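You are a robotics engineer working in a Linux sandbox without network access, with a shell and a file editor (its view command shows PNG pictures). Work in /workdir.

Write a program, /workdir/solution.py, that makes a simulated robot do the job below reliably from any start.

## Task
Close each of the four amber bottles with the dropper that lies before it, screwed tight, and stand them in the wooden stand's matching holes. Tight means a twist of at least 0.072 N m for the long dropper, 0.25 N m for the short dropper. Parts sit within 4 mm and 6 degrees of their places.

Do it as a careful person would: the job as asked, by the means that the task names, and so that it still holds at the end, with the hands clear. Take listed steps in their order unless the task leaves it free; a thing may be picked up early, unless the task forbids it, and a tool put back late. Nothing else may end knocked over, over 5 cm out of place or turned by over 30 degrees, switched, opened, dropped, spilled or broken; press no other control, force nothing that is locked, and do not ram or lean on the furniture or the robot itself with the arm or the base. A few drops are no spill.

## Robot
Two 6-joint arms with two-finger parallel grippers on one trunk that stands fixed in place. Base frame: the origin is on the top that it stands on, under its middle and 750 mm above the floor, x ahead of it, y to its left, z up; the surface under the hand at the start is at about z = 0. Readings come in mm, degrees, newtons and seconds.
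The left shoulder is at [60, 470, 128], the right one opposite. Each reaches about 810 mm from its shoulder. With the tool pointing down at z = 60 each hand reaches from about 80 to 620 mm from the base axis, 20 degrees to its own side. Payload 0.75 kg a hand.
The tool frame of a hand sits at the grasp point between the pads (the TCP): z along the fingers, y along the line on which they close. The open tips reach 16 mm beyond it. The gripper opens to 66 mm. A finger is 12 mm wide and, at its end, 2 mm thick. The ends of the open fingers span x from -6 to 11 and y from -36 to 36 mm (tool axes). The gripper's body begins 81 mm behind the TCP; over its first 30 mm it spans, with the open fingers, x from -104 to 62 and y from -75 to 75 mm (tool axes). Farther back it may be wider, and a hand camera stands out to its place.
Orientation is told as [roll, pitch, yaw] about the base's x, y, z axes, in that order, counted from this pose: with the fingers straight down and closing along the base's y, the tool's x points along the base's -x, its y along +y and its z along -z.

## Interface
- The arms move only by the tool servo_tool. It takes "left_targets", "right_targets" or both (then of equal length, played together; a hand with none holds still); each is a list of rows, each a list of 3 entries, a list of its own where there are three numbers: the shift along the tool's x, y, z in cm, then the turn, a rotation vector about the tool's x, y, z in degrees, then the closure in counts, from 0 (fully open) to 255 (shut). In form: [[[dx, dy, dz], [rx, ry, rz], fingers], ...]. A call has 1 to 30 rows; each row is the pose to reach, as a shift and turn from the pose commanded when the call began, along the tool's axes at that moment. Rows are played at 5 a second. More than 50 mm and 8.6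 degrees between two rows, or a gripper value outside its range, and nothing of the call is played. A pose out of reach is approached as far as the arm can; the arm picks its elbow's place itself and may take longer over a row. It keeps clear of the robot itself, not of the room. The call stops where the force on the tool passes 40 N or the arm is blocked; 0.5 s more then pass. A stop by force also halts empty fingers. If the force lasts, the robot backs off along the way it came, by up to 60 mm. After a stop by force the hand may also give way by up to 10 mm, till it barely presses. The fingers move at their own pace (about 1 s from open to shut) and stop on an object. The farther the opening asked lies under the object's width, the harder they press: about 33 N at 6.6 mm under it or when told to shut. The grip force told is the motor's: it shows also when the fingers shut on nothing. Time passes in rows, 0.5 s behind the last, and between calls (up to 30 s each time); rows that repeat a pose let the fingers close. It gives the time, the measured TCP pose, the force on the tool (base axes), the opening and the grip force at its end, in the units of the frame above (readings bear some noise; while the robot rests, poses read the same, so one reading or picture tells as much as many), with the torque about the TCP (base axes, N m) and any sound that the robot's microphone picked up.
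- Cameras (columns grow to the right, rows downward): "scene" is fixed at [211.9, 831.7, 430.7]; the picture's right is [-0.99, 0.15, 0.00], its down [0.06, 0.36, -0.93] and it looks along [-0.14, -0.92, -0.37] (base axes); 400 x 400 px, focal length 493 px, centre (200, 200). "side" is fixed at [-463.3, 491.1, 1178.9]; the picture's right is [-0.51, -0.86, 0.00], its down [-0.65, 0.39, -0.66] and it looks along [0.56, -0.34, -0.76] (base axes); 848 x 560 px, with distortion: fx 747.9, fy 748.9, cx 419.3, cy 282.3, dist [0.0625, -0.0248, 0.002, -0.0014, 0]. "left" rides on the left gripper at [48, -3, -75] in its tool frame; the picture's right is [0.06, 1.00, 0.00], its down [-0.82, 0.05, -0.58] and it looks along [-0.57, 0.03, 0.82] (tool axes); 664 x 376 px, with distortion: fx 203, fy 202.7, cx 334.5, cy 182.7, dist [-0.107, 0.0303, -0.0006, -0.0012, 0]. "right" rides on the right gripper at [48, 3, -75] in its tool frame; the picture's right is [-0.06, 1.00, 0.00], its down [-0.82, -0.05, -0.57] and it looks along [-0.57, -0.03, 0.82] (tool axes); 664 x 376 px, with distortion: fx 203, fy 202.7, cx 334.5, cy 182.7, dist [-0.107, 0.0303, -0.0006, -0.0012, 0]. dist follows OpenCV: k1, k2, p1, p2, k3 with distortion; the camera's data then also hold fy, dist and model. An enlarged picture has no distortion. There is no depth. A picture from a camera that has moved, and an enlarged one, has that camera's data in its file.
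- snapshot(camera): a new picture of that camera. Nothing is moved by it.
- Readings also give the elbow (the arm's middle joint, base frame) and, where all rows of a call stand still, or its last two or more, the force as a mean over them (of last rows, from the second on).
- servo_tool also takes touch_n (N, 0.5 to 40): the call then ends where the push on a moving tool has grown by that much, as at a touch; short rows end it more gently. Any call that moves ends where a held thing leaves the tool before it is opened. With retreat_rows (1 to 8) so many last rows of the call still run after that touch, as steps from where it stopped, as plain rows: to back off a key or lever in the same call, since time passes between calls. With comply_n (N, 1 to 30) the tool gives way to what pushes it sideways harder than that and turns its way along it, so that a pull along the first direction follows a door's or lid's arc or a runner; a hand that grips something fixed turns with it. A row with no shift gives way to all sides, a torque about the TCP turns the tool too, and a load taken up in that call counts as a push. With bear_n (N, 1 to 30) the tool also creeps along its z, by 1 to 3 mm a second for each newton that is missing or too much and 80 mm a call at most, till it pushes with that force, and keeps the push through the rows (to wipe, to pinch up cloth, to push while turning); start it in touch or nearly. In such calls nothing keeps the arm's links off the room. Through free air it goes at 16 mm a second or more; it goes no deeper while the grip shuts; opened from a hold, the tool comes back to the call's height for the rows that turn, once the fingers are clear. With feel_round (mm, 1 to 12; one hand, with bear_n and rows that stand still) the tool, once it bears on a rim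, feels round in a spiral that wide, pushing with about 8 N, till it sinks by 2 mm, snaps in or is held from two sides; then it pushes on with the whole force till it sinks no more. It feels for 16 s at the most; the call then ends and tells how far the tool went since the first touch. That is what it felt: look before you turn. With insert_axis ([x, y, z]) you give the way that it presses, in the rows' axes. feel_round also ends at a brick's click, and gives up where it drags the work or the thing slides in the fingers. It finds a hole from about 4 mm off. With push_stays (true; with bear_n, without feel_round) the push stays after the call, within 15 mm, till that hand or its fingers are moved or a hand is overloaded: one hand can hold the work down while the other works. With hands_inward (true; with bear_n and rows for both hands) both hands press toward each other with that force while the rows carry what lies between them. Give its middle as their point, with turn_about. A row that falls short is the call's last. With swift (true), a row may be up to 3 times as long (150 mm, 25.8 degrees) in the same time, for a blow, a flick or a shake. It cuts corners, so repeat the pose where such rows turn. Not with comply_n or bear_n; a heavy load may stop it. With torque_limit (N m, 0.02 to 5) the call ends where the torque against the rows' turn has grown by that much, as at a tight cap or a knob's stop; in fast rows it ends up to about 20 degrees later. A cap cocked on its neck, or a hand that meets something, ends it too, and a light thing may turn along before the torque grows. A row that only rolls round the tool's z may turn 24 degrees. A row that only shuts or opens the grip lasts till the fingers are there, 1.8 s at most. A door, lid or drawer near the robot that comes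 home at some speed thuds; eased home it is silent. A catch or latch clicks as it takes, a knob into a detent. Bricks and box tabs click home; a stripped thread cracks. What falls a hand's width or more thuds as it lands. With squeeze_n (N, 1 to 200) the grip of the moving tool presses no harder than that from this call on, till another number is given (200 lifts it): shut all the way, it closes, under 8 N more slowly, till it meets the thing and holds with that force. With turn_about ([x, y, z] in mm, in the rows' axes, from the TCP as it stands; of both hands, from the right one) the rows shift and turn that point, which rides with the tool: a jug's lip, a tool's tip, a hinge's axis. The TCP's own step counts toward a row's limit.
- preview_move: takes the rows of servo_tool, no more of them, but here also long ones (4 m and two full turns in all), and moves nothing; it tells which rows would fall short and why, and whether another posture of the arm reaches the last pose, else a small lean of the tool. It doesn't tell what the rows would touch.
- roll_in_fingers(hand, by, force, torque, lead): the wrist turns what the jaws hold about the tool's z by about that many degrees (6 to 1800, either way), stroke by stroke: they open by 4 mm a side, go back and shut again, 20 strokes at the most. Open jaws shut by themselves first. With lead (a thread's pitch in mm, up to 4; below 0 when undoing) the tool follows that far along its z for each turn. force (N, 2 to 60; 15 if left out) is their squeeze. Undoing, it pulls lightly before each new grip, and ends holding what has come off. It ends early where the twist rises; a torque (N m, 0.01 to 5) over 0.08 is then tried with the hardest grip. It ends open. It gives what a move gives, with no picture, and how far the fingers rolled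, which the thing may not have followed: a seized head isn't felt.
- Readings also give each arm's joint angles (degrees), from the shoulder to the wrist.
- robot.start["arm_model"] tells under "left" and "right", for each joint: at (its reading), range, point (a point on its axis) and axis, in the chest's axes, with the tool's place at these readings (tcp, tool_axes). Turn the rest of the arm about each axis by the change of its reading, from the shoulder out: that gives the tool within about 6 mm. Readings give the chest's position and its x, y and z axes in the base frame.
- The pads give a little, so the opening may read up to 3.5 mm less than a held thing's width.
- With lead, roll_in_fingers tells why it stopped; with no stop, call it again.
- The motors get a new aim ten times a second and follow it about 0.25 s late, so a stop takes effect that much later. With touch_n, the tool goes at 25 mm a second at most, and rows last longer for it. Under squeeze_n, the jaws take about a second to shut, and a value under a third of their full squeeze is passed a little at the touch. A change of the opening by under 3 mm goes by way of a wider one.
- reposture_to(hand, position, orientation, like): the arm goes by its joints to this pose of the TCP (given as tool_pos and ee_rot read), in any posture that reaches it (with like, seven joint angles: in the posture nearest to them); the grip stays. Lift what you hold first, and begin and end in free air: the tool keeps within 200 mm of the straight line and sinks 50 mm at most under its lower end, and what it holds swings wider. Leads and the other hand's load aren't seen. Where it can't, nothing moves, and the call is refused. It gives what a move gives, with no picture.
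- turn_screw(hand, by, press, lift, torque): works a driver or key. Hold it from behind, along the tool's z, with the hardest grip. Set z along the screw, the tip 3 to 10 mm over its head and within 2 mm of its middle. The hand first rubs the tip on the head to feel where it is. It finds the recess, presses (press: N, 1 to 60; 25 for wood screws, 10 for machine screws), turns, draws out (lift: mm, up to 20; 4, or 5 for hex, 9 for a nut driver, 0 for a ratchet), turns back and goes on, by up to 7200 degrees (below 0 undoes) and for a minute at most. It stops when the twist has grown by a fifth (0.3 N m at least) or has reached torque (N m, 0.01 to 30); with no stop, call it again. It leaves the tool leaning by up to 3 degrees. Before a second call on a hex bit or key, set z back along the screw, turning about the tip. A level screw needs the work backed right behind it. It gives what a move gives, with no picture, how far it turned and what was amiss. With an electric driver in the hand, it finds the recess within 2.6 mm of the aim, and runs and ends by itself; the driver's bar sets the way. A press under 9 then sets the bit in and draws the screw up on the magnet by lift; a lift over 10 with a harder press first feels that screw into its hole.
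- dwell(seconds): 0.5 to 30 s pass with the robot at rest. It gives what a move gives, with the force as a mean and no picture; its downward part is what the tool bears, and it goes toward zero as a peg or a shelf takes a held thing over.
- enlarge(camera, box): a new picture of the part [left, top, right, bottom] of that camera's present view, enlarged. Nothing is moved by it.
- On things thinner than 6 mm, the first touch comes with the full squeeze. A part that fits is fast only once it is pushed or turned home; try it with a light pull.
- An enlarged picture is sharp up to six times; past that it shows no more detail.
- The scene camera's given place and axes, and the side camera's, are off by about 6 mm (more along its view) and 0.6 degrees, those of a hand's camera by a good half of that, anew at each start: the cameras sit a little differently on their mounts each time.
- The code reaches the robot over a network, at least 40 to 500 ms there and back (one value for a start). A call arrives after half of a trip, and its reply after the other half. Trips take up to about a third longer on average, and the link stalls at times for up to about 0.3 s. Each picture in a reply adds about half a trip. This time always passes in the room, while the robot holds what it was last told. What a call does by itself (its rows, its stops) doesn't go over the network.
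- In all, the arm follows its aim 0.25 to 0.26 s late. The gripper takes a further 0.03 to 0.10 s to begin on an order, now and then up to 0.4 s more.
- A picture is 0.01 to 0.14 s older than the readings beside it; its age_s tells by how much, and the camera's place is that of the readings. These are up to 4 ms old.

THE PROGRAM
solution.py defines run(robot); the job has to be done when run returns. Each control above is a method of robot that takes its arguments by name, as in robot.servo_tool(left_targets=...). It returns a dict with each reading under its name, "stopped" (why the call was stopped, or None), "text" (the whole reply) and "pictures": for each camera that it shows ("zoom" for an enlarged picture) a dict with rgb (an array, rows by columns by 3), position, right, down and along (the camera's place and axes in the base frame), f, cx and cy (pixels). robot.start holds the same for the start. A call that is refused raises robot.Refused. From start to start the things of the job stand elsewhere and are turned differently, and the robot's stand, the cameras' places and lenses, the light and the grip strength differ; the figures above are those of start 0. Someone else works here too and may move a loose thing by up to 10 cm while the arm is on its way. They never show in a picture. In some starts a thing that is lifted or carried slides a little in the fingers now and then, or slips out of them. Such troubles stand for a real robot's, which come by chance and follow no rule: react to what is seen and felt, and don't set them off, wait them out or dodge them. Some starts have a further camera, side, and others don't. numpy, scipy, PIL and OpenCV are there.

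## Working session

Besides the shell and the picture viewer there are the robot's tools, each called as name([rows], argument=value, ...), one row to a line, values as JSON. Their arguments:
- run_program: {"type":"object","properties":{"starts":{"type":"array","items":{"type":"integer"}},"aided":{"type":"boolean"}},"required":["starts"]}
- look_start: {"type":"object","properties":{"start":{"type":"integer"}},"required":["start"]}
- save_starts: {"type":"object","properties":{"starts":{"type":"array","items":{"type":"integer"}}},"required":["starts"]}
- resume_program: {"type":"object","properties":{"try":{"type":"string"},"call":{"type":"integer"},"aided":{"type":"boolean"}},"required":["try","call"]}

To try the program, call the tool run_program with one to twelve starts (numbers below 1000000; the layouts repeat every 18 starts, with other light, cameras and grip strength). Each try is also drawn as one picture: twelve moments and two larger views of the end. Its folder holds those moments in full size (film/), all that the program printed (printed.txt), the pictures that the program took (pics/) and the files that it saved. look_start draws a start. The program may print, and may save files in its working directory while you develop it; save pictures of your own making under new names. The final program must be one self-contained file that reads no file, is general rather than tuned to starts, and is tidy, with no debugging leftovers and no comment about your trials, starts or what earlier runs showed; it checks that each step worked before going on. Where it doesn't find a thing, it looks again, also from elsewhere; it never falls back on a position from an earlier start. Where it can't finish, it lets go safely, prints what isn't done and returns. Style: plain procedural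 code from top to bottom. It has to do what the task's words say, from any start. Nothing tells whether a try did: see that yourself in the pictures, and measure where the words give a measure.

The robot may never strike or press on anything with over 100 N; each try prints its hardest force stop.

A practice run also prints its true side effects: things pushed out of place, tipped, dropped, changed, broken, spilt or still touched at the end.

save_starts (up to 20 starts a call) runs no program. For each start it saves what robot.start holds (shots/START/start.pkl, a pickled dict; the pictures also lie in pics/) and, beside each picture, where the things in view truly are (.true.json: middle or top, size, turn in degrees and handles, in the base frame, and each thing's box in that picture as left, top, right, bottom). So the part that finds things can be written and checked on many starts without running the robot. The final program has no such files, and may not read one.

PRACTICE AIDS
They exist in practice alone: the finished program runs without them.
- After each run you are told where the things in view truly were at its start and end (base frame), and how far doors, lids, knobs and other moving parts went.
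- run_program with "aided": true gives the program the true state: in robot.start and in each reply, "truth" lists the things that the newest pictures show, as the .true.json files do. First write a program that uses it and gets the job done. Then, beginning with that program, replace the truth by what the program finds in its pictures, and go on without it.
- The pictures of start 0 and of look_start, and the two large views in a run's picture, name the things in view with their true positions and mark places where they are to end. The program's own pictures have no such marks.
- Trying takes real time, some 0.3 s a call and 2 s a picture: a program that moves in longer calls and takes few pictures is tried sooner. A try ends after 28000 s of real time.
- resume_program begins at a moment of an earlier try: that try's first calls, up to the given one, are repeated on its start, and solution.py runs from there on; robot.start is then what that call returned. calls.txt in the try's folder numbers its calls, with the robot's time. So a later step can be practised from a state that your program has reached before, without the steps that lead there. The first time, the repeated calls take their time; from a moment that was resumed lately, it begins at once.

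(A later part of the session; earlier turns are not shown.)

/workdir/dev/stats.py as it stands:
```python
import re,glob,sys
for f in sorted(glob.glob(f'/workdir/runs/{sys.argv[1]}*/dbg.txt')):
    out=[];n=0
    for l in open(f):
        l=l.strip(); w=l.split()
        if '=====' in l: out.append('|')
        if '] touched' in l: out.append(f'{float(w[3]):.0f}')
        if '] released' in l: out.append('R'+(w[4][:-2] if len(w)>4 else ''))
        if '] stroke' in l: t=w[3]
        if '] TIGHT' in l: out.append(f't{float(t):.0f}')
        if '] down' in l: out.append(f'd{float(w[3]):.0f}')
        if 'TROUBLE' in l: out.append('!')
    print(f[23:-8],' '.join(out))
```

run_program(starts=[143,161,135,139,126,128,130,132,134,136,137,140], aided=true)

```text
start 143: the program ran to its end; ended at 1191 s after 684 calls; force stops 0; side effects: none; picture: runs/017_start143/film.png
truly, at the start (base frame, mm): large dropper bottle middle [421.0, 425.0, 56.0], turned -7.0 degrees; slim dropper bottle middle [207.0, 220.0, 29.0], turned -132.0 degrees; squat dropper bottle middle [88.0, -46.0, 28.0], turned 63.0 degrees; squat dropper bottle middle [311.0, -41.0, 28.0], turned -4.0 degrees; long dropper middle [298.0, 366.0, 8.0], turned -112.0 degrees; short dropper middle [307.0, 201.0, 10.0], turned -132.0 degrees; short dropper middle [161.0, 55.0, 10.0], turned -82.0 degrees; short dropper middle [262.0, 36.0, 10.0], turned -134.0 degrees; deodorant cap middle [459.0, 8.0, 100.0], turned -94.0 degrees; roll-on deodorant middle [459.0, 8.0, 57.0], turned -94.0 degrees; perfume cap middle [463.0, 184.0, 159.0], turned -82.0 degrees; perfume bottle middle [463.0, 184.0, 111.0], turned -82.0 degrees; organiser lid middle [493.0, 168.0, 121.0],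 turned to -0.0 degrees (shut 0.0, open 67.0); swivel mirror middle [546.0, 169.0, 239.0], turned to 124.1 degrees (shut 0.0, open 180.0); organiser top drawer middle [496.0, 169.0, 80.0], slid to 0.0 (shut 0.0, open 140.0); make-up organiser middle [505.0, 168.0, 129.0], turned -90.0 degrees
truly, at the end (base frame, mm): large dropper bottle middle [354.0, -284.0, 62.0], turned -59.0 degrees; slim dropper bottle middle [354.0, -336.0, 35.0], turned -130.0 degrees; squat dropper bottle middle [354.0, -436.0, 34.0], turned 40.0 degrees; squat dropper bottle middle [354.0, -386.0, 34.0], turned 20.0 degrees; long dropper middle [354.0, -284.0, 79.0], turned -52.0 degrees; short dropper middle [354.0, -336.0, 52.0], turned -39.0 degrees; short dropper middle [354.0, -386.0, 51.0], turned 143.0 degrees; short dropper middle [354.0, -436.0, 51.0], turned 130.0 degrees; wooden bottle stand middle [353.0, -359.0, 12.0], turned -90.0 degrees; glass stirring rod middle [215.0, -500.0, 3.0], turned -82.0 degrees; small beaker middle [350.0, -550.0, 34.0], turned -60.0 degrees; oil pump middle [511.0, -520.0, 183.0], slid to -0.0 (shut 0.0, open 15.0); perfume cap middle [463.0, 184.0, 159.0], turned -82.0 degrees; perfume bottle middle [463.0, 184.0, 111.0], turned -82.0 degrees; jojoba pump bottle middle [525.0, -520.0, 80.0], turned -90.0 degrees; organiser lid middle [493.0, 168.0, 121.0], turned to -0.0 degrees (shut 0.0, open 67.0)
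truly, parts that move: organiser lid turns from 0 (shut) to 67 (open) degrees: -0 at the start, -0 to -0 on the way, -0 at the end; swivel mirror turns from 0 (shut) to 180 (open) degrees: 124.1 at the start, 124.1 to 124.1 on the way, 124.1 at the end; organiser top drawer slides from 0 (shut) to 140 (open) mm: 0 at the start, 0 to 0 on the way, 0 at the end; oil pump slides from 0 (shut) to 15 (open) mm: -0 at the start, -0 to -0 on the way, -0 at the end; organiser bottom drawer slides from 0 (shut) to 140 (open) mm: 0 at the start, 0 to 0 on the way, 0 at the end

start 161: the program ran to its end; ended at 1440 s after 741 calls; force stops 0; side effects: none; picture: runs/017_start161/film.png
truly, at the start (base frame, mm): large dropper bottle middle [421.0, 425.0, 56.0], turned -7.0 degrees; slim dropper bottle middle [207.0, 220.0, 29.0], turned -132.0 degrees; squat dropper bottle middle [88.0, -46.0, 28.0], turned 63.0 degrees; squat dropper bottle middle [311.0, -41.0, 28.0], turned -4.0 degrees; long dropper middle [298.0, 366.0, 8.0], turned -112.0 degrees; short dropper middle [307.0, 201.0, 10.0], turned -132.0 degrees; short dropper middle [161.0, 55.0, 10.0], turned -82.0 degrees; short dropper middle [262.0, 36.0, 10.0], turned -134.0 degrees; deodorant cap middle [459.0, 8.0, 100.0], turned -94.0 degrees; roll-on deodorant middle [459.0, 8.0, 57.0], turned -94.0 degrees; perfume cap middle [463.0, 184.0, 159.0], turned -82.0 degrees; perfume bottle middle [463.0, 184.0, 111.0], turned -82.0 degrees; organiser lid middle [493.0, 168.0, 121.0], turned to -0.0 degrees (shut 0.0, open 67.0); swivel mirror middle [546.0, 169.0, 239.0], turned to 124.1 degrees (shut 0.0, open 180.0); organiser top drawer middle [496.0, 169.0, 80.0], slid to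 0.0 (shut 0.0, open 140.0); make-up organiser middle [505.0, 168.0, 129.0], turned -90.0 degrees
truly, at the end (base frame, mm): large dropper bottle middle [353.0, -285.0, 62.0], turned -60.0 degrees; slim dropper bottle middle [353.0, -336.0, 35.0], turned -131.0 degrees; squat dropper bottle middle [352.0, -437.0, 34.0], turned 38.0 degrees; squat dropper bottle middle [353.0, -387.0, 34.0], turned 13.0 degrees; long dropper middle [353.0, -285.0, 79.0], turned -55.0 degrees; short dropper middle [353.0, -336.0, 52.0], turned -35.0 degrees; short dropper middle [353.0, -387.0, 51.0], turned 128.0 degrees; short dropper middle [352.0, -437.0, 51.0], turned 131.0 degrees; wooden bottle stand middle [352.0, -360.0, 12.0], turned -90.0 degrees; glass stirring rod middle [215.0, -500.0, 3.0], turned -82.0 degrees; small beaker middle [350.0, -550.0, 34.0], turned -60.0 degrees; oil pump middle [511.0, -520.0, 183.0], slid to -0.0 (shut 0.0, open 15.0); perfume cap middle [463.0, 184.0, 159.0], turned -82.0 degrees; perfume bottle middle [463.0, 184.0, 111.0], turned -82.0 degrees; jojoba pump bottle middle [525.0, -520.0, 80.0], turned -90.0 degrees; organiser lid middle [493.0, 168.0, 121.0], turned to -0.0 degrees (shut 0.0, open 67.0)
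truly, parts that move: organiser lid turns from 0 (shut) to 67 (open) degrees: -0 at the start, -0 to -0 on the way, -0 at the end; swivel mirror turns from 0 (shut) to 180 (open) degrees: 124.1 at the start, 124.1 to 124.1 on the way, 124.1 at the end; organiser top drawer slides from 0 (shut) to 140 (open) mm: 0 at the start, 0 to 0 on the way, 0 at the end; oil pump slides from 0 (shut) to 15 (open) mm: -0 at the start, -0 to -0 on the way, -0 at the end; organiser bottom drawer slides from 0 (shut) to 140 (open) mm: 0 at the start, 0 to 0 on the way, 0 at the end
Trouble: the right hand lost the squat bottle.

start 135: the program ran to its end; ended at 1614 s after 906 calls; force stops 0; side effects: none; picture: runs/017_start135/film.png
truly, at the start (base frame, mm): large dropper bottle middle [262.0, 491.0, 56.0], turned 52.0 degrees; slim dropper bottle middle [133.0, 103.0, 29.0], turned -131.0 degrees; squat dropper bottle middle [130.0, 272.0, 28.0], turned -13.0 degrees; squat dropper bottle middle [296.0, 110.0, 28.0], turned 34.0 degrees; long dropper middle [250.0, 411.0, 8.0], turned -76.0 degrees; short dropper middle [257.0, 264.0, 10.0], turned -135.0 degrees; short dropper middle [250.0, 180.0, 10.0], turned -91.0 degrees; short dropper middle [397.0, -5.0, 10.0], turned -94.0 degrees; oil pump middle [512.0, -420.0, 183.0], slid to -0.0 (shut 0.0, open 15.0); small beaker middle [350.0, -450.0, 34.0], turned -60.0 degrees; jojoba pump bottle middle [525.0, -420.0, 80.0], turned -90.0 degrees; small funnel middle [448.0, -553.0, 25.0], turned -50.0 degrees; perfume cap middle [463.0, 284.0, 159.0], turned -82.0 degrees; large beaker middle [540.0, -585.0, 48.0], turned 110.0 degrees; swivel mirror middle [546.0, 269.0, 239.0], turned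 to 124.1 degrees (shut 0.0, open 180.0); perfume bottle middle [463.0, 284.0, 111.0], turned -82.0 degrees
truly, at the end (base frame, mm): large dropper bottle middle [352.0, -184.0, 62.0], turned -10.0 degrees; slim dropper bottle middle [351.0, -237.0, 35.0], turned -108.0 degrees; squat dropper bottle middle [353.0, -287.0, 34.0], turned 126.0 degrees; squat dropper bottle middle [351.0, -336.0, 34.0], turned 53.0 degrees; long dropper middle [352.0, -184.0, 79.0], turned -50.0 degrees; short dropper middle [351.0, -237.0, 52.0], turned -36.0 degrees; short dropper middle [353.0, -287.0, 52.0], turned -42.0 degrees; short dropper middle [351.0, -336.0, 51.0], turned 129.0 degrees; small beaker middle [350.0, -450.0, 34.0], turned -60.0 degrees; glass stirring rod middle [215.0, -400.0, 3.0], turned -82.0 degrees; perfume cap middle [463.0, 284.0, 159.0], turned -82.0 degrees; oil pump middle [512.0, -420.0, 183.0], slid to -0.0 (shut 0.0, open 15.0); perfume bottle middle [463.0, 284.0, 111.0], turned -82.0 degrees; wooden bottle stand middle [351.0, -260.0, 12.0], turned -90.0 degrees; organiser lid middle [493.0, 268.0, 121.0], turned to -0.0 degrees (shut 0.0, open 67.0); swivel mirror middle [546.0, 269.0, 239.0], turned to 124.1 degrees (shut 0.0, open 180.0)
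truly, parts that move: oil pump slides from 0 (shut) to 15 (open) mm: -0 at the start, -0 to -0 on the way, -0 at the end; swivel mirror turns from 0 (shut) to 180 (open) degrees: 124.1 at the start, 124.1 to 124.1 on the way, 124.1 at the end; organiser lid turns from 0 (shut) to 67 (open) degrees: -0 at the start, -0 to -0 on the way, -0 at the end; organiser top drawer slides from 0 (shut) to 140 (open) mm: 0 at the start, 0 to 0 on the way, 0 at the end; organiser bottom drawer slides from 0 (shut) to 140 (open) mm: 0 at the start, 0 to 0 on the way, 0 at the end
Trouble: the left hand lost the squat bottle.
Trouble: the squat bottle is not where it was.
Trouble: the right hand lost the squat bottle.

start 139: the program ran to its end; ended at 1569 s after 802 calls; force stops 0; side effects: none; picture: runs/017_start139/film.png
truly, at the start (base frame, mm): large dropper bottle middle [185.0, 246.0, 56.0], turned 177.0 degrees; slim dropper bottle middle [352.0, 447.0, 29.0], turned 161.0 degrees; squat dropper bottle middle [304.0, -90.0, 28.0], turned 112.0 degrees; squat dropper bottle middle [412.0, -29.0, 28.0], turned -124.0 degrees; long dropper middle [248.0, 365.0, 8.0], turned -82.0 degrees; short dropper middle [285.0, 256.0, 10.0], turned -156.0 degrees; short dropper middle [197.0, 55.0, 10.0], turned -82.0 degrees; short dropper middle [332.0, 30.0, 10.0], turned -89.0 degrees; perfume cap middle [513.0, 234.0, 159.0], turned -82.0 degrees; perfume bottle middle [513.0, 234.0, 111.0], turned -82.0 degrees; organiser lid middle [543.0, 218.0, 121.0], turned to -0.0 degrees (shut 0.0, open 67.0); organiser top drawer middle [546.0, 219.0, 80.0], slid to 0.0 (shut 0.0, open 140.0); swivel mirror middle [596.0, 219.0, 239.0], turned to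 124.1 degrees (shut 0.0, open 180.0); make-up organiser middle [555.0, 218.0, 129.0], turned -90.0 degrees; deodorant cap middle [509.0, 58.0, 100.0], turned -94.0 degrees; organiser bottom drawer middle [545.0, 219.0, 23.0], slid to 0.0 (shut 0.0, open 140.0)
truly, at the end (base frame, mm): large dropper bottle middle [403.0, -233.0, 62.0], turned 174.0 degrees; slim dropper bottle middle [403.0, -285.0, 35.0], turned 139.0 degrees; squat dropper bottle middle [404.0, -385.0, 34.0], turned -19.0 degrees; squat dropper bottle middle [404.0, -336.0, 34.0], turned -70.0 degrees; long dropper middle [403.0, -233.0, 79.0], turned -46.0 degrees; short dropper middle [403.0, -285.0, 52.0], turned -40.0 degrees; short dropper middle [404.0, -336.0, 51.0], turned 139.0 degrees; short dropper middle [404.0, -385.0, 51.0], turned -48.0 degrees; glass stirring rod middle [265.0, -450.0, 3.0], turned -82.0 degrees; small beaker middle [400.0, -500.0, 34.0], turned -60.0 degrees; wooden bottle stand middle [403.0, -309.0, 12.0], turned -90.0 degrees; perfume cap middle [513.0, 234.0, 159.0], turned -82.0 degrees; oil pump middle [561.0, -470.0, 183.0], slid to -0.0 (shut 0.0, open 15.0); perfume bottle middle [513.0, 234.0, 111.0], turned -82.0 degrees; organiser lid middle [543.0, 218.0, 121.0], turned to -0.0 degrees (shut 0.0, open 67.0); jojoba pump bottle middle [575.0, -470.0, 80.0], turned -90.0 degrees
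truly, parts that move: organiser lid turns from 0 (shut) to 67 (open) degrees: -0 at the start, -0 to -0 on the way, -0 at the end; organiser top drawer slides from 0 (shut) to 140 (open) mm: 0 at the start, 0 to 0 on the way, 0 at the end; swivel mirror turns from 0 (shut) to 180 (open) degrees: 124.1 at the start, 124.1 to 124.1 on the way, 124.1 at the end; organiser bottom drawer slides from 0 (shut) to 140 (open) mm: 0 at the start, 0 to 0 on the way, 0 at the end; oil pump slides from 0 (shut) to 15 (open) mm: -0 at the start, -0 to -0 on the way, -0 at the end
Trouble: the left hand lost the slim bottle.
Trouble: the right hand lost the squat bottle.

start 126: the program ran to its end; ended at 1291 s after 794 calls; force stops 0; side effects: none; picture: runs/017_start126/film.png
truly, at the start (base frame, mm): large dropper bottle middle [65.0, 204.0, 56.0], turned -177.0 degrees; slim dropper bottle middle [284.0, 280.0, 29.0], turned -142.0 degrees; squat dropper bottle middle [217.0, 357.0, 28.0], turned -135.0 degrees; squat dropper bottle middle [132.0, 9.0, 28.0], turned 111.0 degrees; long dropper middle [172.0, 251.0, 8.0], turned -80.0 degrees; short dropper middle [193.0, 118.0, 10.0], turned -137.0 degrees; short dropper middle [294.0, 105.0, 10.0], turned -108.0 degrees; short dropper middle [183.0, -111.0, 10.0], turned -111.0 degrees; oil pump middle [512.0, -520.0, 183.0], slid to -0.0 (shut 0.0, open 15.0); jojoba pump bottle middle [525.0, -520.0, 80.0], turned -90.0 degrees; small beaker middle [350.0, -550.0, 34.0], turned -60.0 degrees; wooden bottle stand middle [350.0, -360.0, 12.0], turned -90.0 degrees; small funnel middle [448.0, -653.0, 25.0], turned -50.0 degrees; perfume cap middle [463.0, 184.0, 159.0], turned -82.0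 degrees; glass stirring rod middle [215.0, -500.0, 3.0], turned -82.0 degrees; perfume bottle middle [463.0, 184.0, 111.0], turned -82.0 degrees
truly, at the end (base frame, mm): large dropper bottle middle [349.0, -288.0, 62.0], turned -132.0 degrees; slim dropper bottle middle [350.0, -339.0, 35.0], turned -39.0 degrees; squat dropper bottle middle [351.0, -390.0, 34.0], turned -143.0 degrees; squat dropper bottle middle [351.0, -439.0, 34.0], turned 23.0 degrees; long dropper middle [349.0, -288.0, 79.0], turned -37.0 degrees; short dropper middle [350.0, -339.0, 52.0], turned -21.0 degrees; short dropper middle [351.0, -390.0, 51.0], turned -34.0 degrees; short dropper middle [351.0, -439.0, 51.0], turned -42.0 degrees; wooden bottle stand middle [350.0, -363.0, 12.0], turned -90.0 degrees; glass stirring rod middle [215.0, -500.0, 3.0], turned -82.0 degrees; small beaker middle [350.0, -550.0, 34.0], turned -60.0 degrees; oil pump middle [512.0, -520.0, 183.0], slid to -0.0 (shut 0.0, open 15.0); perfume cap middle [463.0, 184.0, 159.0], turned -82.0 degrees; perfume bottle middle [463.0, 184.0, 111.0], turned -82.0 degrees; jojoba pump bottle middle [525.0, -520.0, 80.0], turned -90.0 degrees; organiser lid middle [493.0, 168.0, 121.0], turned to -0.0 degrees (shut 0.0, open 67.0)
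truly, parts that move: oil pump slides from 0 (shut) to 15 (open) mm: -0 at the start, -0 to -0 on the way, -0 at the end; organiser lid turns from 0 (shut) to 67 (open) degrees: -0 at the start, -0 to -0 on the way, -0 at the end; swivel mirror turns from 0 (shut) to 180 (open) degrees: 124.1 at the start, 124.1 to 124.1 on the way, 124.1 at the end; organiser top drawer slides from 0 (shut) to 140 (open) mm: 0 at the start, 0 to 0 on the way, 0 at the end; organiser bottom drawer slides from 0 (shut) to 140 (open) mm: 0 at the start, 0 to 0 on the way, 0 at the end
Trouble: the left hand lost the squat bottle.

start 128: the program ran to its end; ended at 1264 s after 776 calls; force stops 0; side effects: none; picture: runs/017_start128/film.png
truly, at the start (base frame, mm): large dropper bottle middle [186.0, 357.0, 56.0], turned -68.0 degrees; slim dropper bottle middle [332.0, 443.0, 29.0], turned 111.0 degrees; squat dropper bottle middle [177.0, -15.0, 28.0], turned -178.0 degrees; squat dropper bottle middle [385.0, -140.0, 28.0], turned -145.0 degrees; long dropper middle [280.0, 299.0, 8.0], turned -85.0 degrees; short dropper middle [305.0, 228.0, 10.0], turned -127.0 degrees; short dropper middle [253.0, 114.0, 10.0], turned -106.0 degrees; short dropper middle [341.0, -64.0, 10.0], turned -127.0 degrees; deodorant cap middle [459.0, 8.0, 100.0], turned -94.0 degrees; perfume cap middle [463.0, 184.0, 159.0], turned -82.0 degrees; roll-on deodorant middle [459.0, 8.0, 57.0], turned -94.0 degrees; perfume bottle middle [463.0, 184.0, 111.0], turned -82.0 degrees; swivel mirror middle [546.0, 169.0, 239.0], turned to 124.1 degrees (shut 0.0, open 180.0); organiser lid middle [493.0, 168.0, 121.0], turned to -0.0 degrees (shut 0.0, open 67.0); organiser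 top drawer middle [496.0, 169.0, 80.0], slid to 0.0 (shut 0.0, open 140.0); make-up organiser middle [505.0, 168.0, 129.0], turned -90.0 degrees
truly, at the end (base frame, mm): large dropper bottle middle [354.0, -285.0, 62.0], turned -69.0 degrees; slim dropper bottle middle [354.0, -336.0, 35.0], turned -158.0 degrees; squat dropper bottle middle [355.0, -387.0, 34.0], turned 142.0 degrees; squat dropper bottle middle [355.0, -437.0, 34.0], turned -59.0 degrees; long dropper middle [354.0, -285.0, 79.0], turned -38.0 degrees; short dropper middle [354.0, -336.0, 52.0], turned -33.0 degrees; short dropper middle [355.0, -387.0, 51.0], turned -60.0 degrees; short dropper middle [355.0, -437.0, 51.0], turned 129.0 degrees; wooden bottle stand middle [354.0, -360.0, 12.0], turned -90.0 degrees; glass stirring rod middle [215.0, -500.0, 3.0], turned -82.0 degrees; small beaker middle [350.0, -550.0, 34.0], turned -60.0 degrees; oil pump middle [511.0, -520.0, 183.0], slid to -0.0 (shut 0.0, open 15.0); perfume cap middle [463.0, 184.0, 159.0], turned -82.0 degrees; perfume bottle middle [463.0, 184.0, 111.0], turned -82.0 degrees; jojoba pump bottle middle [525.0, -520.0, 80.0], turned -90.0 degrees; organiser lid middle [493.0, 168.0, 121.0], turned to -0.0 degrees (shut 0.0, open 67.0)
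truly, parts that move: swivel mirror turns from 0 (shut) to 180 (open) degrees: 124.1 at the start, 124.1 to 124.1 on the way, 124.1 at the end; organiser lid turns from 0 (shut) to 67 (open) degrees: -0 at the start, -0 to -0 on the way, -0 at the end; organiser top drawer slides from 0 (shut) to 140 (open) mm: 0 at the start, 0 to 0 on the way, 0 at the end; oil pump slides from 0 (shut) to 15 (open) mm: -0 at the start, -0 to -0 on the way, -0 at the end; organiser bottom drawer slides from 0 (shut) to 140 (open) mm: 0 at the start, 0 to 0 on the way, 0 at the end
Trouble: the left hand lost the squat bottle.

start 130: the program ran to its end; ended at 1276 s after 771 calls; force stops 0; side effects: none; picture: runs/017_start130/film.png
truly, at the start (base frame, mm): large dropper bottle middle [179.0, 351.0, 56.0], turned 41.0 degrees; slim dropper bottle middle [189.0, 127.0, 29.0], turned -69.0 degrees; squat dropper bottle middle [203.0, -61.0, 28.0], turned -29.0 degrees; squat dropper bottle middle [293.0, -106.0, 28.0], turned -40.0 degrees; long dropper middle [134.0, 300.0, 8.0], turned -135.0 degrees; short dropper middle [281.0, 212.0, 10.0], turned -112.0 degrees; short dropper middle [270.0, 108.0, 10.0], turned -113.0 degrees; short dropper middle [376.0, -92.0, 10.0], turned -87.0 degrees; deodorant cap middle [459.0, 8.0, 100.0], turned -94.0 degrees; perfume cap middle [463.0, 184.0, 159.0], turned -82.0 degrees; roll-on deodorant middle [459.0, 8.0, 57.0], turned -94.0 degrees; perfume bottle middle [463.0, 184.0, 111.0], turned -82.0 degrees; swivel mirror middle [546.0, 169.0, 239.0], turned to 124.1 degrees (shut 0.0, open 180.0); organiser lid middle [493.0, 168.0, 121.0], turned to -0.0 degrees (shut 0.0, open 67.0); organiser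 top drawer middle [496.0, 169.0, 80.0], slid to 0.0 (shut 0.0, open 140.0); make-up organiser middle [504.0, 168.0, 129.0], turned -90.0 degrees
truly, at the end (base frame, mm): large dropper bottle middle [350.0, -285.0, 62.0], turned 44.0 degrees; slim dropper bottle middle [350.0, -336.0, 35.0], turned 94.0 degrees; squat dropper bottle middle [350.0, -388.0, 34.0], turned -6.0 degrees; squat dropper bottle middle [351.0, -437.0, 34.0], turned -5.0 degrees; long dropper middle [350.0, -285.0, 79.0], turned -31.0 degrees; short dropper middle [350.0, -336.0, 52.0], turned 116.0 degrees; short dropper middle [350.0, -388.0, 52.0], turned -42.0 degrees; short dropper middle [351.0, -437.0, 51.0], turned 135.0 degrees; glass stirring rod middle [215.0, -500.0, 3.0], turned -82.0 degrees; wooden bottle stand middle [350.0, -360.0, 12.0], turned -90.0 degrees; small beaker middle [350.0, -550.0, 34.0], turned -60.0 degrees; oil pump middle [512.0, -520.0, 183.0], slid to -0.0 (shut 0.0, open 15.0); perfume cap middle [463.0, 184.0, 159.0], turned -82.0 degrees; perfume bottle middle [463.0, 184.0, 111.0], turned -82.0 degrees; organiser lid middle [493.0, 168.0, 121.0], turned to -0.0 degrees (shut 0.0, open 67.0); jojoba pump bottle middle [525.0, -520.0, 80.0], turned -90.0 degrees
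truly, parts that move: swivel mirror turns from 0 (shut) to 180 (open) degrees: 124.1 at the start, 124.1 to 124.1 on the way, 124.1 at the end; organiser lid turns from 0 (shut) to 67 (open) degrees: -0 at the start, -0 to -0 on the way, -0 at the end; organiser top drawer slides from 0 (shut) to 140 (open) mm: 0 at the start, 0 to 0 on the way, 0 at the end; oil pump slides from 0 (shut) to 15 (open) mm: -0 at the start, -0 to -0 on the way, -0 at the end; organiser bottom drawer slides from 0 (shut) to 140 (open) mm: 0 at the start, 0 to 0 on the way, 0 at the end
Trouble: the left hand lost the large bottle.
Trouble: the right hand lost the slim bottle.

start 132: the program ran to its end; ended at 1421 s after 803 calls; force stops 0; side effects: none; picture: runs/017_start132/film.png
truly, at the start (base frame, mm): large dropper bottle middle [196.0, 395.0, 56.0], turned -168.0 degrees; slim dropper bottle middle [277.0, 443.0, 29.0], turned 1.0 degrees; squat dropper bottle middle [164.0, -18.0, 28.0], turned 63.0 degrees; squat dropper bottle middle [152.0, 49.0, 28.0], turned 165.0 degrees; long dropper middle [227.0, 334.0, 8.0], turned -87.0 degrees; short dropper middle [224.0, 240.0, 10.0], turned -129.0 degrees; short dropper middle [237.0, 92.0, 10.0], turned -105.0 degrees; short dropper middle [195.0, -100.0, 10.0], turned -110.0 degrees; deodorant cap middle [409.0, 8.0, 100.0], turned -94.0 degrees; roll-on deodorant middle [409.0, 8.0, 57.0], turned -94.0 degrees; perfume cap middle [413.0, 184.0, 159.0], turned -82.0 degrees; organiser lid middle [443.0, 168.0, 121.0], turned to -0.0 degrees (shut 0.0, open 67.0); perfume bottle middle [413.0, 184.0, 111.0], turned -82.0 degrees; swivel mirror middle [496.0, 169.0, 239.0], turned to 124.1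 degrees (shut 0.0, open 180.0); organiser top drawer middle [446.0, 169.0, 80.0], slid to 0.0 (shut 0.0, open 140.0); make-up organiser middle [455.0, 168.0, 129.0], turned -90.0 degrees
truly, at the end (base frame, mm): large dropper bottle middle [300.0, -284.0, 62.0], turned -160.0 degrees; slim dropper bottle middle [301.0, -336.0, 35.0], turned -137.0 degrees; squat dropper bottle middle [301.0, -437.0, 34.0], turned 77.0 degrees; squat dropper bottle middle [300.0, -386.0, 34.0], turned -163.0 degrees; long dropper middle [300.0, -284.0, 79.0], turned -21.0 degrees; short dropper middle [301.0, -336.0, 52.0], turned -116.0 degrees; short dropper middle [300.0, -386.0, 52.0], turned -31.0 degrees; short dropper middle [301.0, -437.0, 51.0], turned 138.0 degrees; oil pump middle [461.0, -520.0, 183.0], slid to -0.0 (shut 0.0, open 15.0); wooden bottle stand middle [300.0, -360.0, 12.0], turned -90.0 degrees; small beaker middle [300.0, -550.0, 34.0], turned -60.0 degrees; perfume cap middle [413.0, 184.0, 159.0], turned -82.0 degrees; glass stirring rod middle [165.0, -500.0, 3.0], turned -82.0 degrees; perfume bottle middle [413.0, 184.0, 111.0], turned -82.0 degrees; jojoba pump bottle middle [475.0, -520.0, 80.0], turned -90.0 degrees; organiser lid middle [443.0, 168.0, 121.0], turned to -0.0 degrees (shut 0.0, open 67.0)
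truly, parts that move: organiser lid turns from 0 (shut) to 67 (open) degrees: -0 at the start, -0 to -0 on the way, -0 at the end; swivel mirror turns from 0 (shut) to 180 (open) degrees: 124.1 at the start, 124.1 to 124.1 on the way, 124.1 at the end; organiser top drawer slides from 0 (shut) to 140 (open) mm: 0 at the start, 0 to 0 on the way, 0 at the end; oil pump slides from 0 (shut) to 15 (open) mm: -0 at the start, -0 to -0 on the way, -0 at the end; organiser bottom drawer slides from 0 (shut) to 140 (open) mm: 0 at the start, 0 to 0 on the way, 0 at the end
Trouble: the right hand lost the slim bottle.
Trouble: the right hand lost the squat bottle.

start 134: the program ran to its end; ended at 1373 s after 779 calls; force stops 0; side effects: none; picture: runs/017_start134/film.png
truly, at the start (base frame, mm): large dropper bottle middle [255.0, 432.0, 56.0], turned 7.0 degrees; slim dropper bottle middle [65.0, 278.0, 29.0], turned 47.0 degrees; squat dropper bottle middle [83.0, 54.0, 28.0], turned -139.0 degrees; squat dropper bottle middle [119.0, -148.0, 28.0], turned -115.0 degrees; long dropper middle [228.0, 318.0, 8.0], turned -73.0 degrees; short dropper middle [214.0, 158.0, 10.0], turned -85.0 degrees; short dropper middle [171.0, 61.0, 10.0], turned -90.0 degrees; short dropper middle [136.0, -94.0, 10.0], turned -133.0 degrees; deodorant cap middle [409.0, 8.0, 100.0], turned -94.0 degrees; roll-on deodorant middle [409.0, 8.0, 57.0], turned -94.0 degrees; perfume cap middle [413.0, 184.0, 159.0], turned -82.0 degrees; organiser lid middle [443.0, 168.0, 121.0], turned to -0.0 degrees (shut 0.0, open 67.0); perfume bottle middle [413.0, 184.0, 111.0], turned -82.0 degrees; organiser top drawer middle [446.0, 169.0, 80.0], slid to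 0.0 (shut 0.0, open 140.0); swivel mirror middle [496.0, 169.0, 239.0], turned to 124.1 degrees (shut 0.0, open 180.0); make-up organiser middle [454.0, 168.0, 129.0], turned -90.0 degrees
truly, at the end (base frame, mm): large dropper bottle middle [302.0, -285.0, 62.0], turned -36.0 degrees; slim dropper bottle middle [302.0, -336.0, 35.0], turned 83.0 degrees; squat dropper bottle middle [302.0, -386.0, 34.0], turned 135.0 degrees; squat dropper bottle middle [301.0, -437.0, 34.0], turned -103.0 degrees; long dropper middle [302.0, -285.0, 79.0], turned -49.0 degrees; short dropper middle [302.0, -336.0, 52.0], turned -46.0 degrees; short dropper middle [302.0, -386.0, 51.0], turned 138.0 degrees; short dropper middle [301.0, -437.0, 51.0], turned 140.0 degrees; oil pump middle [462.0, -520.0, 183.0], slid to -0.0 (shut 0.0, open 15.0); wooden bottle stand middle [301.0, -360.0, 12.0], turned -90.0 degrees; small beaker middle [300.0, -550.0, 34.0], turned -60.0 degrees; perfume cap middle [413.0, 184.0, 159.0], turned -82.0 degrees; glass stirring rod middle [165.0, -500.0, 3.0], turned -82.0 degrees; perfume bottle middle [413.0, 184.0, 111.0], turned -82.0 degrees; jojoba pump bottle middle [475.0, -520.0, 80.0], turned -90.0 degrees; organiser lid middle [443.0, 168.0, 121.0], turned to -0.0 degrees (shut 0.0, open 67.0)
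truly, parts that move: organiser lid turns from 0 (shut) to 67 (open) degrees: -0 at the start, -0 to -0 on the way, -0 at the end; organiser top drawer slides from 0 (shut) to 140 (open) mm: 0 at the start, 0 to 0 on the way, 0 at the end; swivel mirror turns from 0 (shut) to 180 (open) degrees: 124.1 at the start, 124.1 to 124.1 on the way, 124.1 at the end; oil pump slides from 0 (shut) to 15 (open) mm: -0 at the start, -0 to -0 on the way, -0 at the end; organiser bottom drawer slides from 0 (shut) to 140 (open) mm: 0 at the start, 0 to 0 on the way, 0 at the end

start 136: the program ran to its end; ended at 1250 s after 756 calls; force stops 0; side effects: none; picture: runs/017_start136/film.png
truly, at the start (base frame, mm): large dropper bottle middle [132.0, 72.0, 56.0], turned -143.0 degrees; slim dropper bottle middle [216.0, 175.0, 29.0], turned 126.0 degrees; squat dropper bottle middle [265.0, 3.0, 28.0], turned 32.0 degrees; squat dropper bottle middle [403.0, 15.0, 28.0], turned 51.0 degrees; long dropper middle [187.0, 250.0, 8.0], turned -77.0 degrees; short dropper middle [330.0, 274.0, 10.0], turned -135.0 degrees; short dropper middle [384.0, 153.0, 10.0], turned -127.0 degrees; short dropper middle [355.0, 58.0, 10.0], turned -68.0 degrees; perfume cap middle [513.0, 234.0, 159.0], turned -82.0 degrees; deodorant cap middle [509.0, 58.0, 100.0], turned -94.0 degrees; perfume bottle middle [513.0, 234.0, 111.0], turned -82.0 degrees; roll-on deodorant middle [509.0, 58.0, 57.0], turned -94.0 degrees; organiser lid middle [543.0, 218.0, 121.0], turned to -0.0 degrees (shut 0.0, open 67.0); organiser top drawer middle [546.0, 219.0, 80.0], slid to 0.0 (shut 0.0, open 140.0); swivel mirror middle [596.0, 219.0, 239.0], turned to 124.1 degrees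 (shut 0.0, open 180.0); wooden bottle stand middle [400.0, -310.0, 12.0], turned -90.0 degrees
truly, at the end (base frame, mm): large dropper bottle middle [399.0, -234.0, 62.0], turned -133.0 degrees; slim dropper bottle middle [400.0, -287.0, 35.0], turned 121.0 degrees; squat dropper bottle middle [399.0, -387.0, 34.0], turned 55.0 degrees; squat dropper bottle middle [399.0, -336.0, 34.0], turned 20.0 degrees; long dropper middle [399.0, -234.0, 79.0], turned -59.0 degrees; short dropper middle [400.0, -287.0, 52.0], turned -41.0 degrees; short dropper middle [399.0, -336.0, 51.0], turned -64.0 degrees; short dropper middle [399.0, -387.0, 51.0], turned 141.0 degrees; glass stirring rod middle [265.0, -450.0, 3.0], turned -82.0 degrees; small beaker middle [400.0, -500.0, 34.0], turned -60.0 degrees; wooden bottle stand middle [399.0, -310.0, 12.0], turned -90.0 degrees; oil pump middle [562.0, -470.0, 183.0], slid to -0.0 (shut 0.0, open 15.0); perfume cap middle [513.0, 234.0, 159.0], turned -82.0 degrees; perfume bottle middle [513.0, 234.0, 111.0], turned -82.0 degrees; organiser lid middle [543.0, 218.0, 121.0], turned to -0.0 degrees (shut 0.0, open 67.0); jojoba pump bottle middle [575.0, -470.0, 80.0], turned -90.0 degrees
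truly, parts that move: organiser lid turns from 0 (shut) to 67 (open) degrees: -0 at the start, -0 to -0 on the way, -0 at the end; organiser top drawer slides from 0 (shut) to 140 (open) mm: 0 at the start, 0 to 0 on the way, 0 at the end; swivel mirror turns from 0 (shut) to 180 (open) degrees: 124.1 at the start, 124.1 to 124.1 on the way, 124.1 at the end; oil pump slides from 0 (shut) to 15 (open) mm: -0 at the start, -0 to -0 on the way, -0 at the end; organiser bottom drawer slides from 0 (shut) to 140 (open) mm: 0 at the start, 0 to 0 on the way, 0 at the end

start 137: the program ran to its end; ended at 1187 s after 744 calls; force stops 0; side effects: none; picture: runs/017_start137/film.png
truly, at the start (base frame, mm): large dropper bottle middle [347.0, 448.0, 56.0], turned -30.0 degrees; slim dropper bottle middle [214.0, 166.0, 29.0], turned 76.0 degrees; squat dropper bottle middle [403.0, 116.0, 28.0], turned 146.0 degrees; squat dropper bottle middle [164.0, 174.0, 28.0], turned -2.0 degrees; long dropper middle [296.0, 398.0, 8.0], turned -124.0 degrees; short dropper middle [360.0, 251.0, 10.0], turned -139.0 degrees; short dropper middle [312.0, 166.0, 10.0], turned -98.0 degrees; short dropper middle [328.0, 8.0, 10.0], turned -78.0 degrees; oil pump middle [562.0, -470.0, 183.0], slid to -0.0 (shut 0.0, open 15.0); small beaker middle [400.0, -500.0, 34.0], turned -60.0 degrees; jojoba pump bottle middle [575.0, -470.0, 80.0], turned -90.0 degrees; glass stirring rod middle [265.0, -450.0, 3.0], turned -82.0 degrees; wooden bottle stand middle [400.0, -310.0, 12.0], turned -90.0 degrees; small funnel middle [498.0, -603.0, 25.0], turned -50.0 degrees; large beaker middle [590.0, -635.0, 48.0], turned 110.0 degrees; kitchen scale middle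 [315.0, -690.0, 9.0], turned -90.0 degrees
truly, at the end (base frame, mm): large dropper bottle middle [403.0, -232.0, 62.0], turned -82.0 degrees; slim dropper bottle middle [404.0, -284.0, 35.0], turned 54.0 degrees; squat dropper bottle middle [406.0, -384.0, 34.0], turned 121.0 degrees; squat dropper bottle middle [405.0, -334.0, 34.0], turned 13.0 degrees; long dropper middle [403.0, -232.0, 79.0], turned -50.0 degrees; short dropper middle [404.0, -284.0, 52.0], turned -30.0 degrees; short dropper middle [405.0, -334.0, 52.0], turned -48.0 degrees; short dropper middle [406.0, -384.0, 51.0], turned -45.0 degrees; glass stirring rod middle [265.0, -450.0, 3.0], turned -82.0 degrees; small beaker middle [400.0, -500.0, 34.0], turned -60.0 degrees; wooden bottle stand middle [404.0, -308.0, 12.0], turned -89.0 degrees; perfume cap middle [513.0, 234.0, 159.0], turned -82.0 degrees; oil pump middle [562.0, -470.0, 183.0], slid to -0.0 (shut 0.0, open 15.0); perfume bottle middle [513.0, 234.0, 111.0], turned -82.0 degrees; organiser lid middle [543.0, 218.0, 121.0], turned to -0.0 degrees (shut 0.0, open 67.0); jojoba pump bottle middle [575.0, -470.0, 80.0], turned -90.0 degrees
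truly, parts that move: oil pump slides from 0 (shut) to 15 (open) mm: -0 at the start, -0 to -0 on the way, -0 at the end; organiser lid turns from 0 (shut) to 67 (open) degrees: -0 at the start, -0 to -0 on the way, -0 at the end; swivel mirror turns from 0 (shut) to 180 (open) degrees: 124.1 at the start, 124.1 to 124.1 on the way, 124.1 at the end; organiser top drawer slides from 0 (shut) to 140 (open) mm: 0 at the start, 0 to 0 on the way, 0 at the end; organiser bottom drawer slides from 0 (shut) to 140 (open) mm: 0 at the start, 0 to 0 on the way, 0 at the end

start 140: the program ran to its end; ended at 1346 s after 731 calls; force stops 0; side effects: none; picture: runs/017_start140/film.png
truly, at the start (base frame, mm): large dropper bottle middle [256.0, 440.0, 56.0], turned -116.0 degrees; slim dropper bottle middle [361.0, 2.0, 29.0], turned -122.0 degrees; squat dropper bottle middle [335.0, -59.0, 28.0], turned -51.0 degrees; squat dropper bottle middle [148.0, -60.0, 28.0], turned 157.0 degrees; long dropper middle [229.0, 363.0, 8.0], turned -123.0 degrees; short dropper middle [226.0, 217.0, 10.0], turned -109.0 degrees; short dropper middle [316.0, 121.0, 10.0], turned -106.0 degrees; short dropper middle [255.0, -60.0, 10.0], turned -83.0 degrees; perfume cap middle [463.0, 234.0, 159.0], turned -82.0 degrees; deodorant cap middle [459.0, 58.0, 100.0], turned -94.0 degrees; perfume bottle middle [463.0, 234.0, 111.0], turned -82.0 degrees; organiser lid middle [493.0, 218.0, 121.0], turned to -0.0 degrees (shut 0.0, open 67.0); swivel mirror middle [546.0, 219.0, 239.0], turned to 124.1 degrees (shut 0.0, open 180.0); roll-on deodorant middle [459.0, 58.0, 57.0], turned -94.0 degrees; organiser top drawer middle [496.0, 219.0, 80.0],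 slid to 0.0 (shut 0.0, open 140.0); make-up organiser middle [504.0, 218.0, 129.0], turned -90.0 degrees
truly, at the end (base frame, mm): large dropper bottle middle [354.0, -234.0, 62.0], turned -167.0 degrees; slim dropper bottle middle [355.0, -285.0, 35.0], turned -156.0 degrees; squat dropper bottle middle [355.0, -386.0, 34.0], turned -18.0 degrees; squat dropper bottle middle [354.0, -337.0, 34.0], turned 167.0 degrees; long dropper middle [354.0, -234.0, 79.0], turned -55.0 degrees; short dropper middle [355.0, -285.0, 52.0], turned -51.0 degrees; short dropper middle [354.0, -337.0, 52.0], turned -50.0 degrees; short dropper middle [355.0, -386.0, 51.0], turned 140.0 degrees; glass stirring rod middle [215.0, -450.0, 3.0], turned -82.0 degrees; small beaker middle [350.0, -500.0, 34.0], turned -60.0 degrees; oil pump middle [512.0, -470.0, 183.0], slid to -0.0 (shut 0.0, open 15.0); wooden bottle stand middle [354.0, -309.0, 12.0], turned -90.0 degrees; perfume cap middle [463.0, 234.0, 159.0], turned -82.0 degrees; perfume bottle middle [463.0, 234.0, 111.0], turned -82.0 degrees; organiser lid middle [493.0, 218.0, 121.0], turned to -0.0 degrees (shut 0.0, open 67.0); jojoba pump bottle middle [525.0, -470.0, 80.0], turned -90.0 degrees
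truly, parts that move: organiser lid turns from 0 (shut) to 67 (open) degrees: -0 at the start, -0 to -0 on the way, -0 at the end; swivel mirror turns from 0 (shut) to 180 (open) degrees: 124.1 at the start, 124.1 to 124.1 on the way, 124.1 at the end; organiser top drawer slides from 0 (shut) to 140 (open) mm: 0 at the start, 0 to 0 on the way, 0 at the end; oil pump slides from 0 (shut) to 15 (open) mm: -0 at the start, -0 to -0 on the way, -0 at the end; organiser bottom drawer slides from 0 (shut) to 140 (open) mm: 0 at the start, 0 to 0 on the way, 0 at the end
```

```bash
cd /workdir; python3 dev/stats.py 017 2>&1 | cut -c1-220 | head -70; grep -h TIGHT runs/017_*/dbg.txt | cut -c1-150 | head -50
```

```text
126 | -2 -10 R-9 t450 d1 | -11 -2 -11 R-9 t441 d10 d9 d9 d-2 | -12 R-9 t443 d2 | ! -12 R-9 t453 d1
128 | -11 R-9 t443 d1 | -12 R-9 t433 d0 | ! -13 R-9 t434 d1 | -2 -0 -9 R-9 t448 d-1
130 | ! -4 -13 R-9 t466 d0 | -11 R-9 t429 ! d6 | -14 R-9 t447 d-0 | -13 R-9 t441 d-0
132 | -4 -3 -13 R-9 t447 d-0 | ! -15 R-9 t432 d-1 | -12 R-9 t447 ! d2 | -11 -2 -2 -2 -2 -11 R-9 t440 d1
134 | -11 R-9 t446 d2 | -11 -2 -2 -2 -11 R-9 t437 d-1 | -1 -1 -11 R-9 t434 d-1 | -4 -3 -3 -3 -3 -12 R-9 t439 d2
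135 | -2 -2 -3 -3 -3 -13 R-9 t448 d0 | -12 R-9 t434 d0 | ! -3 -2 -2 -2 -2 -11 R-9 t452 d1 | ! ! -2 -2 -2 -11 R-9 t441 d2
136 | -9 -1 -10 R-9 t469 d0 | -13 R-9 t450 d-0 | -14 R-9 t436 d1 | -8 0 -9 R-9 t441 d-1
137 | -13 R-9 t450 d2 | -3 -2 -11 R-9 t443 d1 | -12 R-10 t434 d1 | -11 R-9 t450 d2
139 | -16 R-9 t446 d0 | ! -11 R-9 t450 d-0 | -12 R-9 t435 d-2 | ! -11 R-9 t435 d2
140 | -14 R-9 t448 d1 | -11 R-9 t433 d1 | -13 R-9 t452 d-0 | -13 R-9 t439 d-0
143 | -14 R-9 t450 d2 | -16 R-9 t434 d3 | -13 R-9 t436 d2 | -11 R-9 t438 d-1
161 | -12 R-9 t455 d2 | -0 -10 R-9 t445 d0 | ! -11 R-9 t447 d-2 | -12 R-9 t435 d-2
[181 306s] TIGHT True <gap -13.6 xy [0. 0.] tilt 1/1 yaw 265>
[348 574s] TIGHT True <gap -13.6 xy [0. 0.] tilt 1/1 yaw 343>
[541 874s] TIGHT True <gap -13.1 xy [0. 0.] tilt 1/1 yaw 252>
[739 1202s] TIGHT True <gap -12.1 xy [0. 0.] tilt 1/1 yaw 66>
[178 308s] TIGHT True <gap -13.6 xy [0. 0.] tilt 1/1 yaw 330>
[348 585s] TIGHT True <gap -12.6 xy [0. 0.] tilt 2/2 yaw 236>
[565 926s] TIGHT True <gap -13.1 xy [0. 0.] tilt 1/1 yaw 202>
[742 1207s] TIGHT True <gap -13.1 xy [0. 0.] tilt 0/0 yaw 171>
[204 349s] TIGHT True <gap -13.6 xy [-1.  0.] tilt 1/1 yaw 75>
[358 603s] TIGHT True <gap -13.6 xy [-1. -1.] tilt 2/2 yaw 338>
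[568 952s] TIGHT True <gap -12.1 xy [ 0. -1.] tilt 1/1 yaw 36>
[737 1218s] TIGHT True <gap -13.1 xy [1. 1.] tilt 1/1 yaw 221>
[183 341s] TIGHT True <gap -13.6 xy [0. 0.] tilt 3/3 yaw 222>
[394 712s] TIGHT True <gap -13.6 xy [1. 0.] tilt 1/1 yaw 340>
[551 985s] TIGHT True <gap -13.1 xy [0. 0.] tilt 1/1 yaw 229>
[771 1362s] TIGHT True <gap -12.1 xy [0. 0.] tilt 1/1 yaw 300>
[165 315s] TIGHT True <gap -13.6 xy [0. 0.] tilt 0/0 yaw 14>
[364 660s] TIGHT True <gap -13.6 xy [0. 0.] tilt 0/0 yaw 130>
[574 1017s] TIGHT True <gap -13.1 xy [0. 0.] tilt 0/0 yaw 357>
[749 1315s] TIGHT True <gap -13.1 xy [0. 1.] tilt 1/1 yaw 117>
[210 389s] TIGHT True <gap -13.6 xy [0. 1.] tilt 3/3 yaw 40>
[377 681s] TIGHT True <gap -13.6 xy [0. 0.] tilt 1/1 yaw 289>
[632 1134s] TIGHT True <gap -13.1 xy [0. 0.] tilt 2/2 yaw 169>
[874 1554s] TIGHT True <gap -13.1 xy [ 0. -1.] tilt 1/1 yaw 284>
[187 328s] TIGHT True <gap -13.6 xy [0. 0.] tilt 1/1 yaw 287>
[349 596s] TIGHT True <gap -13.6 xy [ 0. -1.] tilt 2/2 yaw 162>
[549 912s] TIGHT True <gap -13.1 xy [0. 0.] tilt 1/1 yaw 84>
[722 1192s] TIGHT True <gap -13.1 xy [0. 0.] tilt 0/0 yaw 275>
[165 280s] TIGHT True <gap -13.6 xy [-1.  0.] tilt 1/1 yaw 328>
[329 538s] TIGHT True <gap -12.6 xy [0. 0.] tilt 0/0 yaw 84>
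[509 817s] TIGHT True <gap -13.1 xy [0. 0.] tilt 1/1 yaw 61>
[687 1096s] TIGHT True <gap -13.1 xy [0. 0.] tilt 0/0 yaw 167>
[181 381s] TIGHT True <gap -13.6 xy [0. 0.] tilt 1/1 yaw 220>
[373 753s] TIGHT True <gap -12.6 xy [0. 0.] tilt 0/0 yaw 179>
[572 1122s] TIGHT True <gap -13.1 xy [1. 0.] tilt 0/0 yaw 151>
[746 1456s] TIGHT True <gap -13.1 xy [0. 0.] tilt 2/2 yaw 29>
[167 338s] TIGHT True <gap -13.6 xy [0. 1.] tilt 1/1 yaw 248>
[363 680s] TIGHT True <gap -12.6 xy [0. 0.] tilt 0/0 yaw 254>
[531 986s] TIGHT True <gap -13.1 xy [0. 0.] tilt 1/1 yaw 217>
[699 1285s] TIGHT True <gap -13.1 xy [0. 0.] tilt 1/1 yaw 203>
[168 322s] TIGHT True <gap -13.6 xy [0. 0.] tilt 1/1 yaw 353>
[320 581s] TIGHT True <gap -13.6 xy [1. 0.] tilt 1/1 yaw 270>
[492 867s] TIGHT True <gap -13.1 xy [0. 0.] tilt 0/0 yaw 238>
[650 1130s] TIGHT True <gap -13.1 xy [0. 0.] tilt 1/1 yaw 271>
[170 360s] TIGHT True <gap -13.6 xy [0. 0.] tilt 1/1 yaw 355>
[337 676s] TIGHT True <gap -13.6 xy [0. 0.] tilt 0/0 yaw 264>
[544 1060s] TIGHT True <gap -13.1 xy [1. 0.] tilt 1/1 yaw 246>
[709 1375s] TIGHT True <gap -13.1 xy [0. 0.] tilt 1/1 yaw 268>
```

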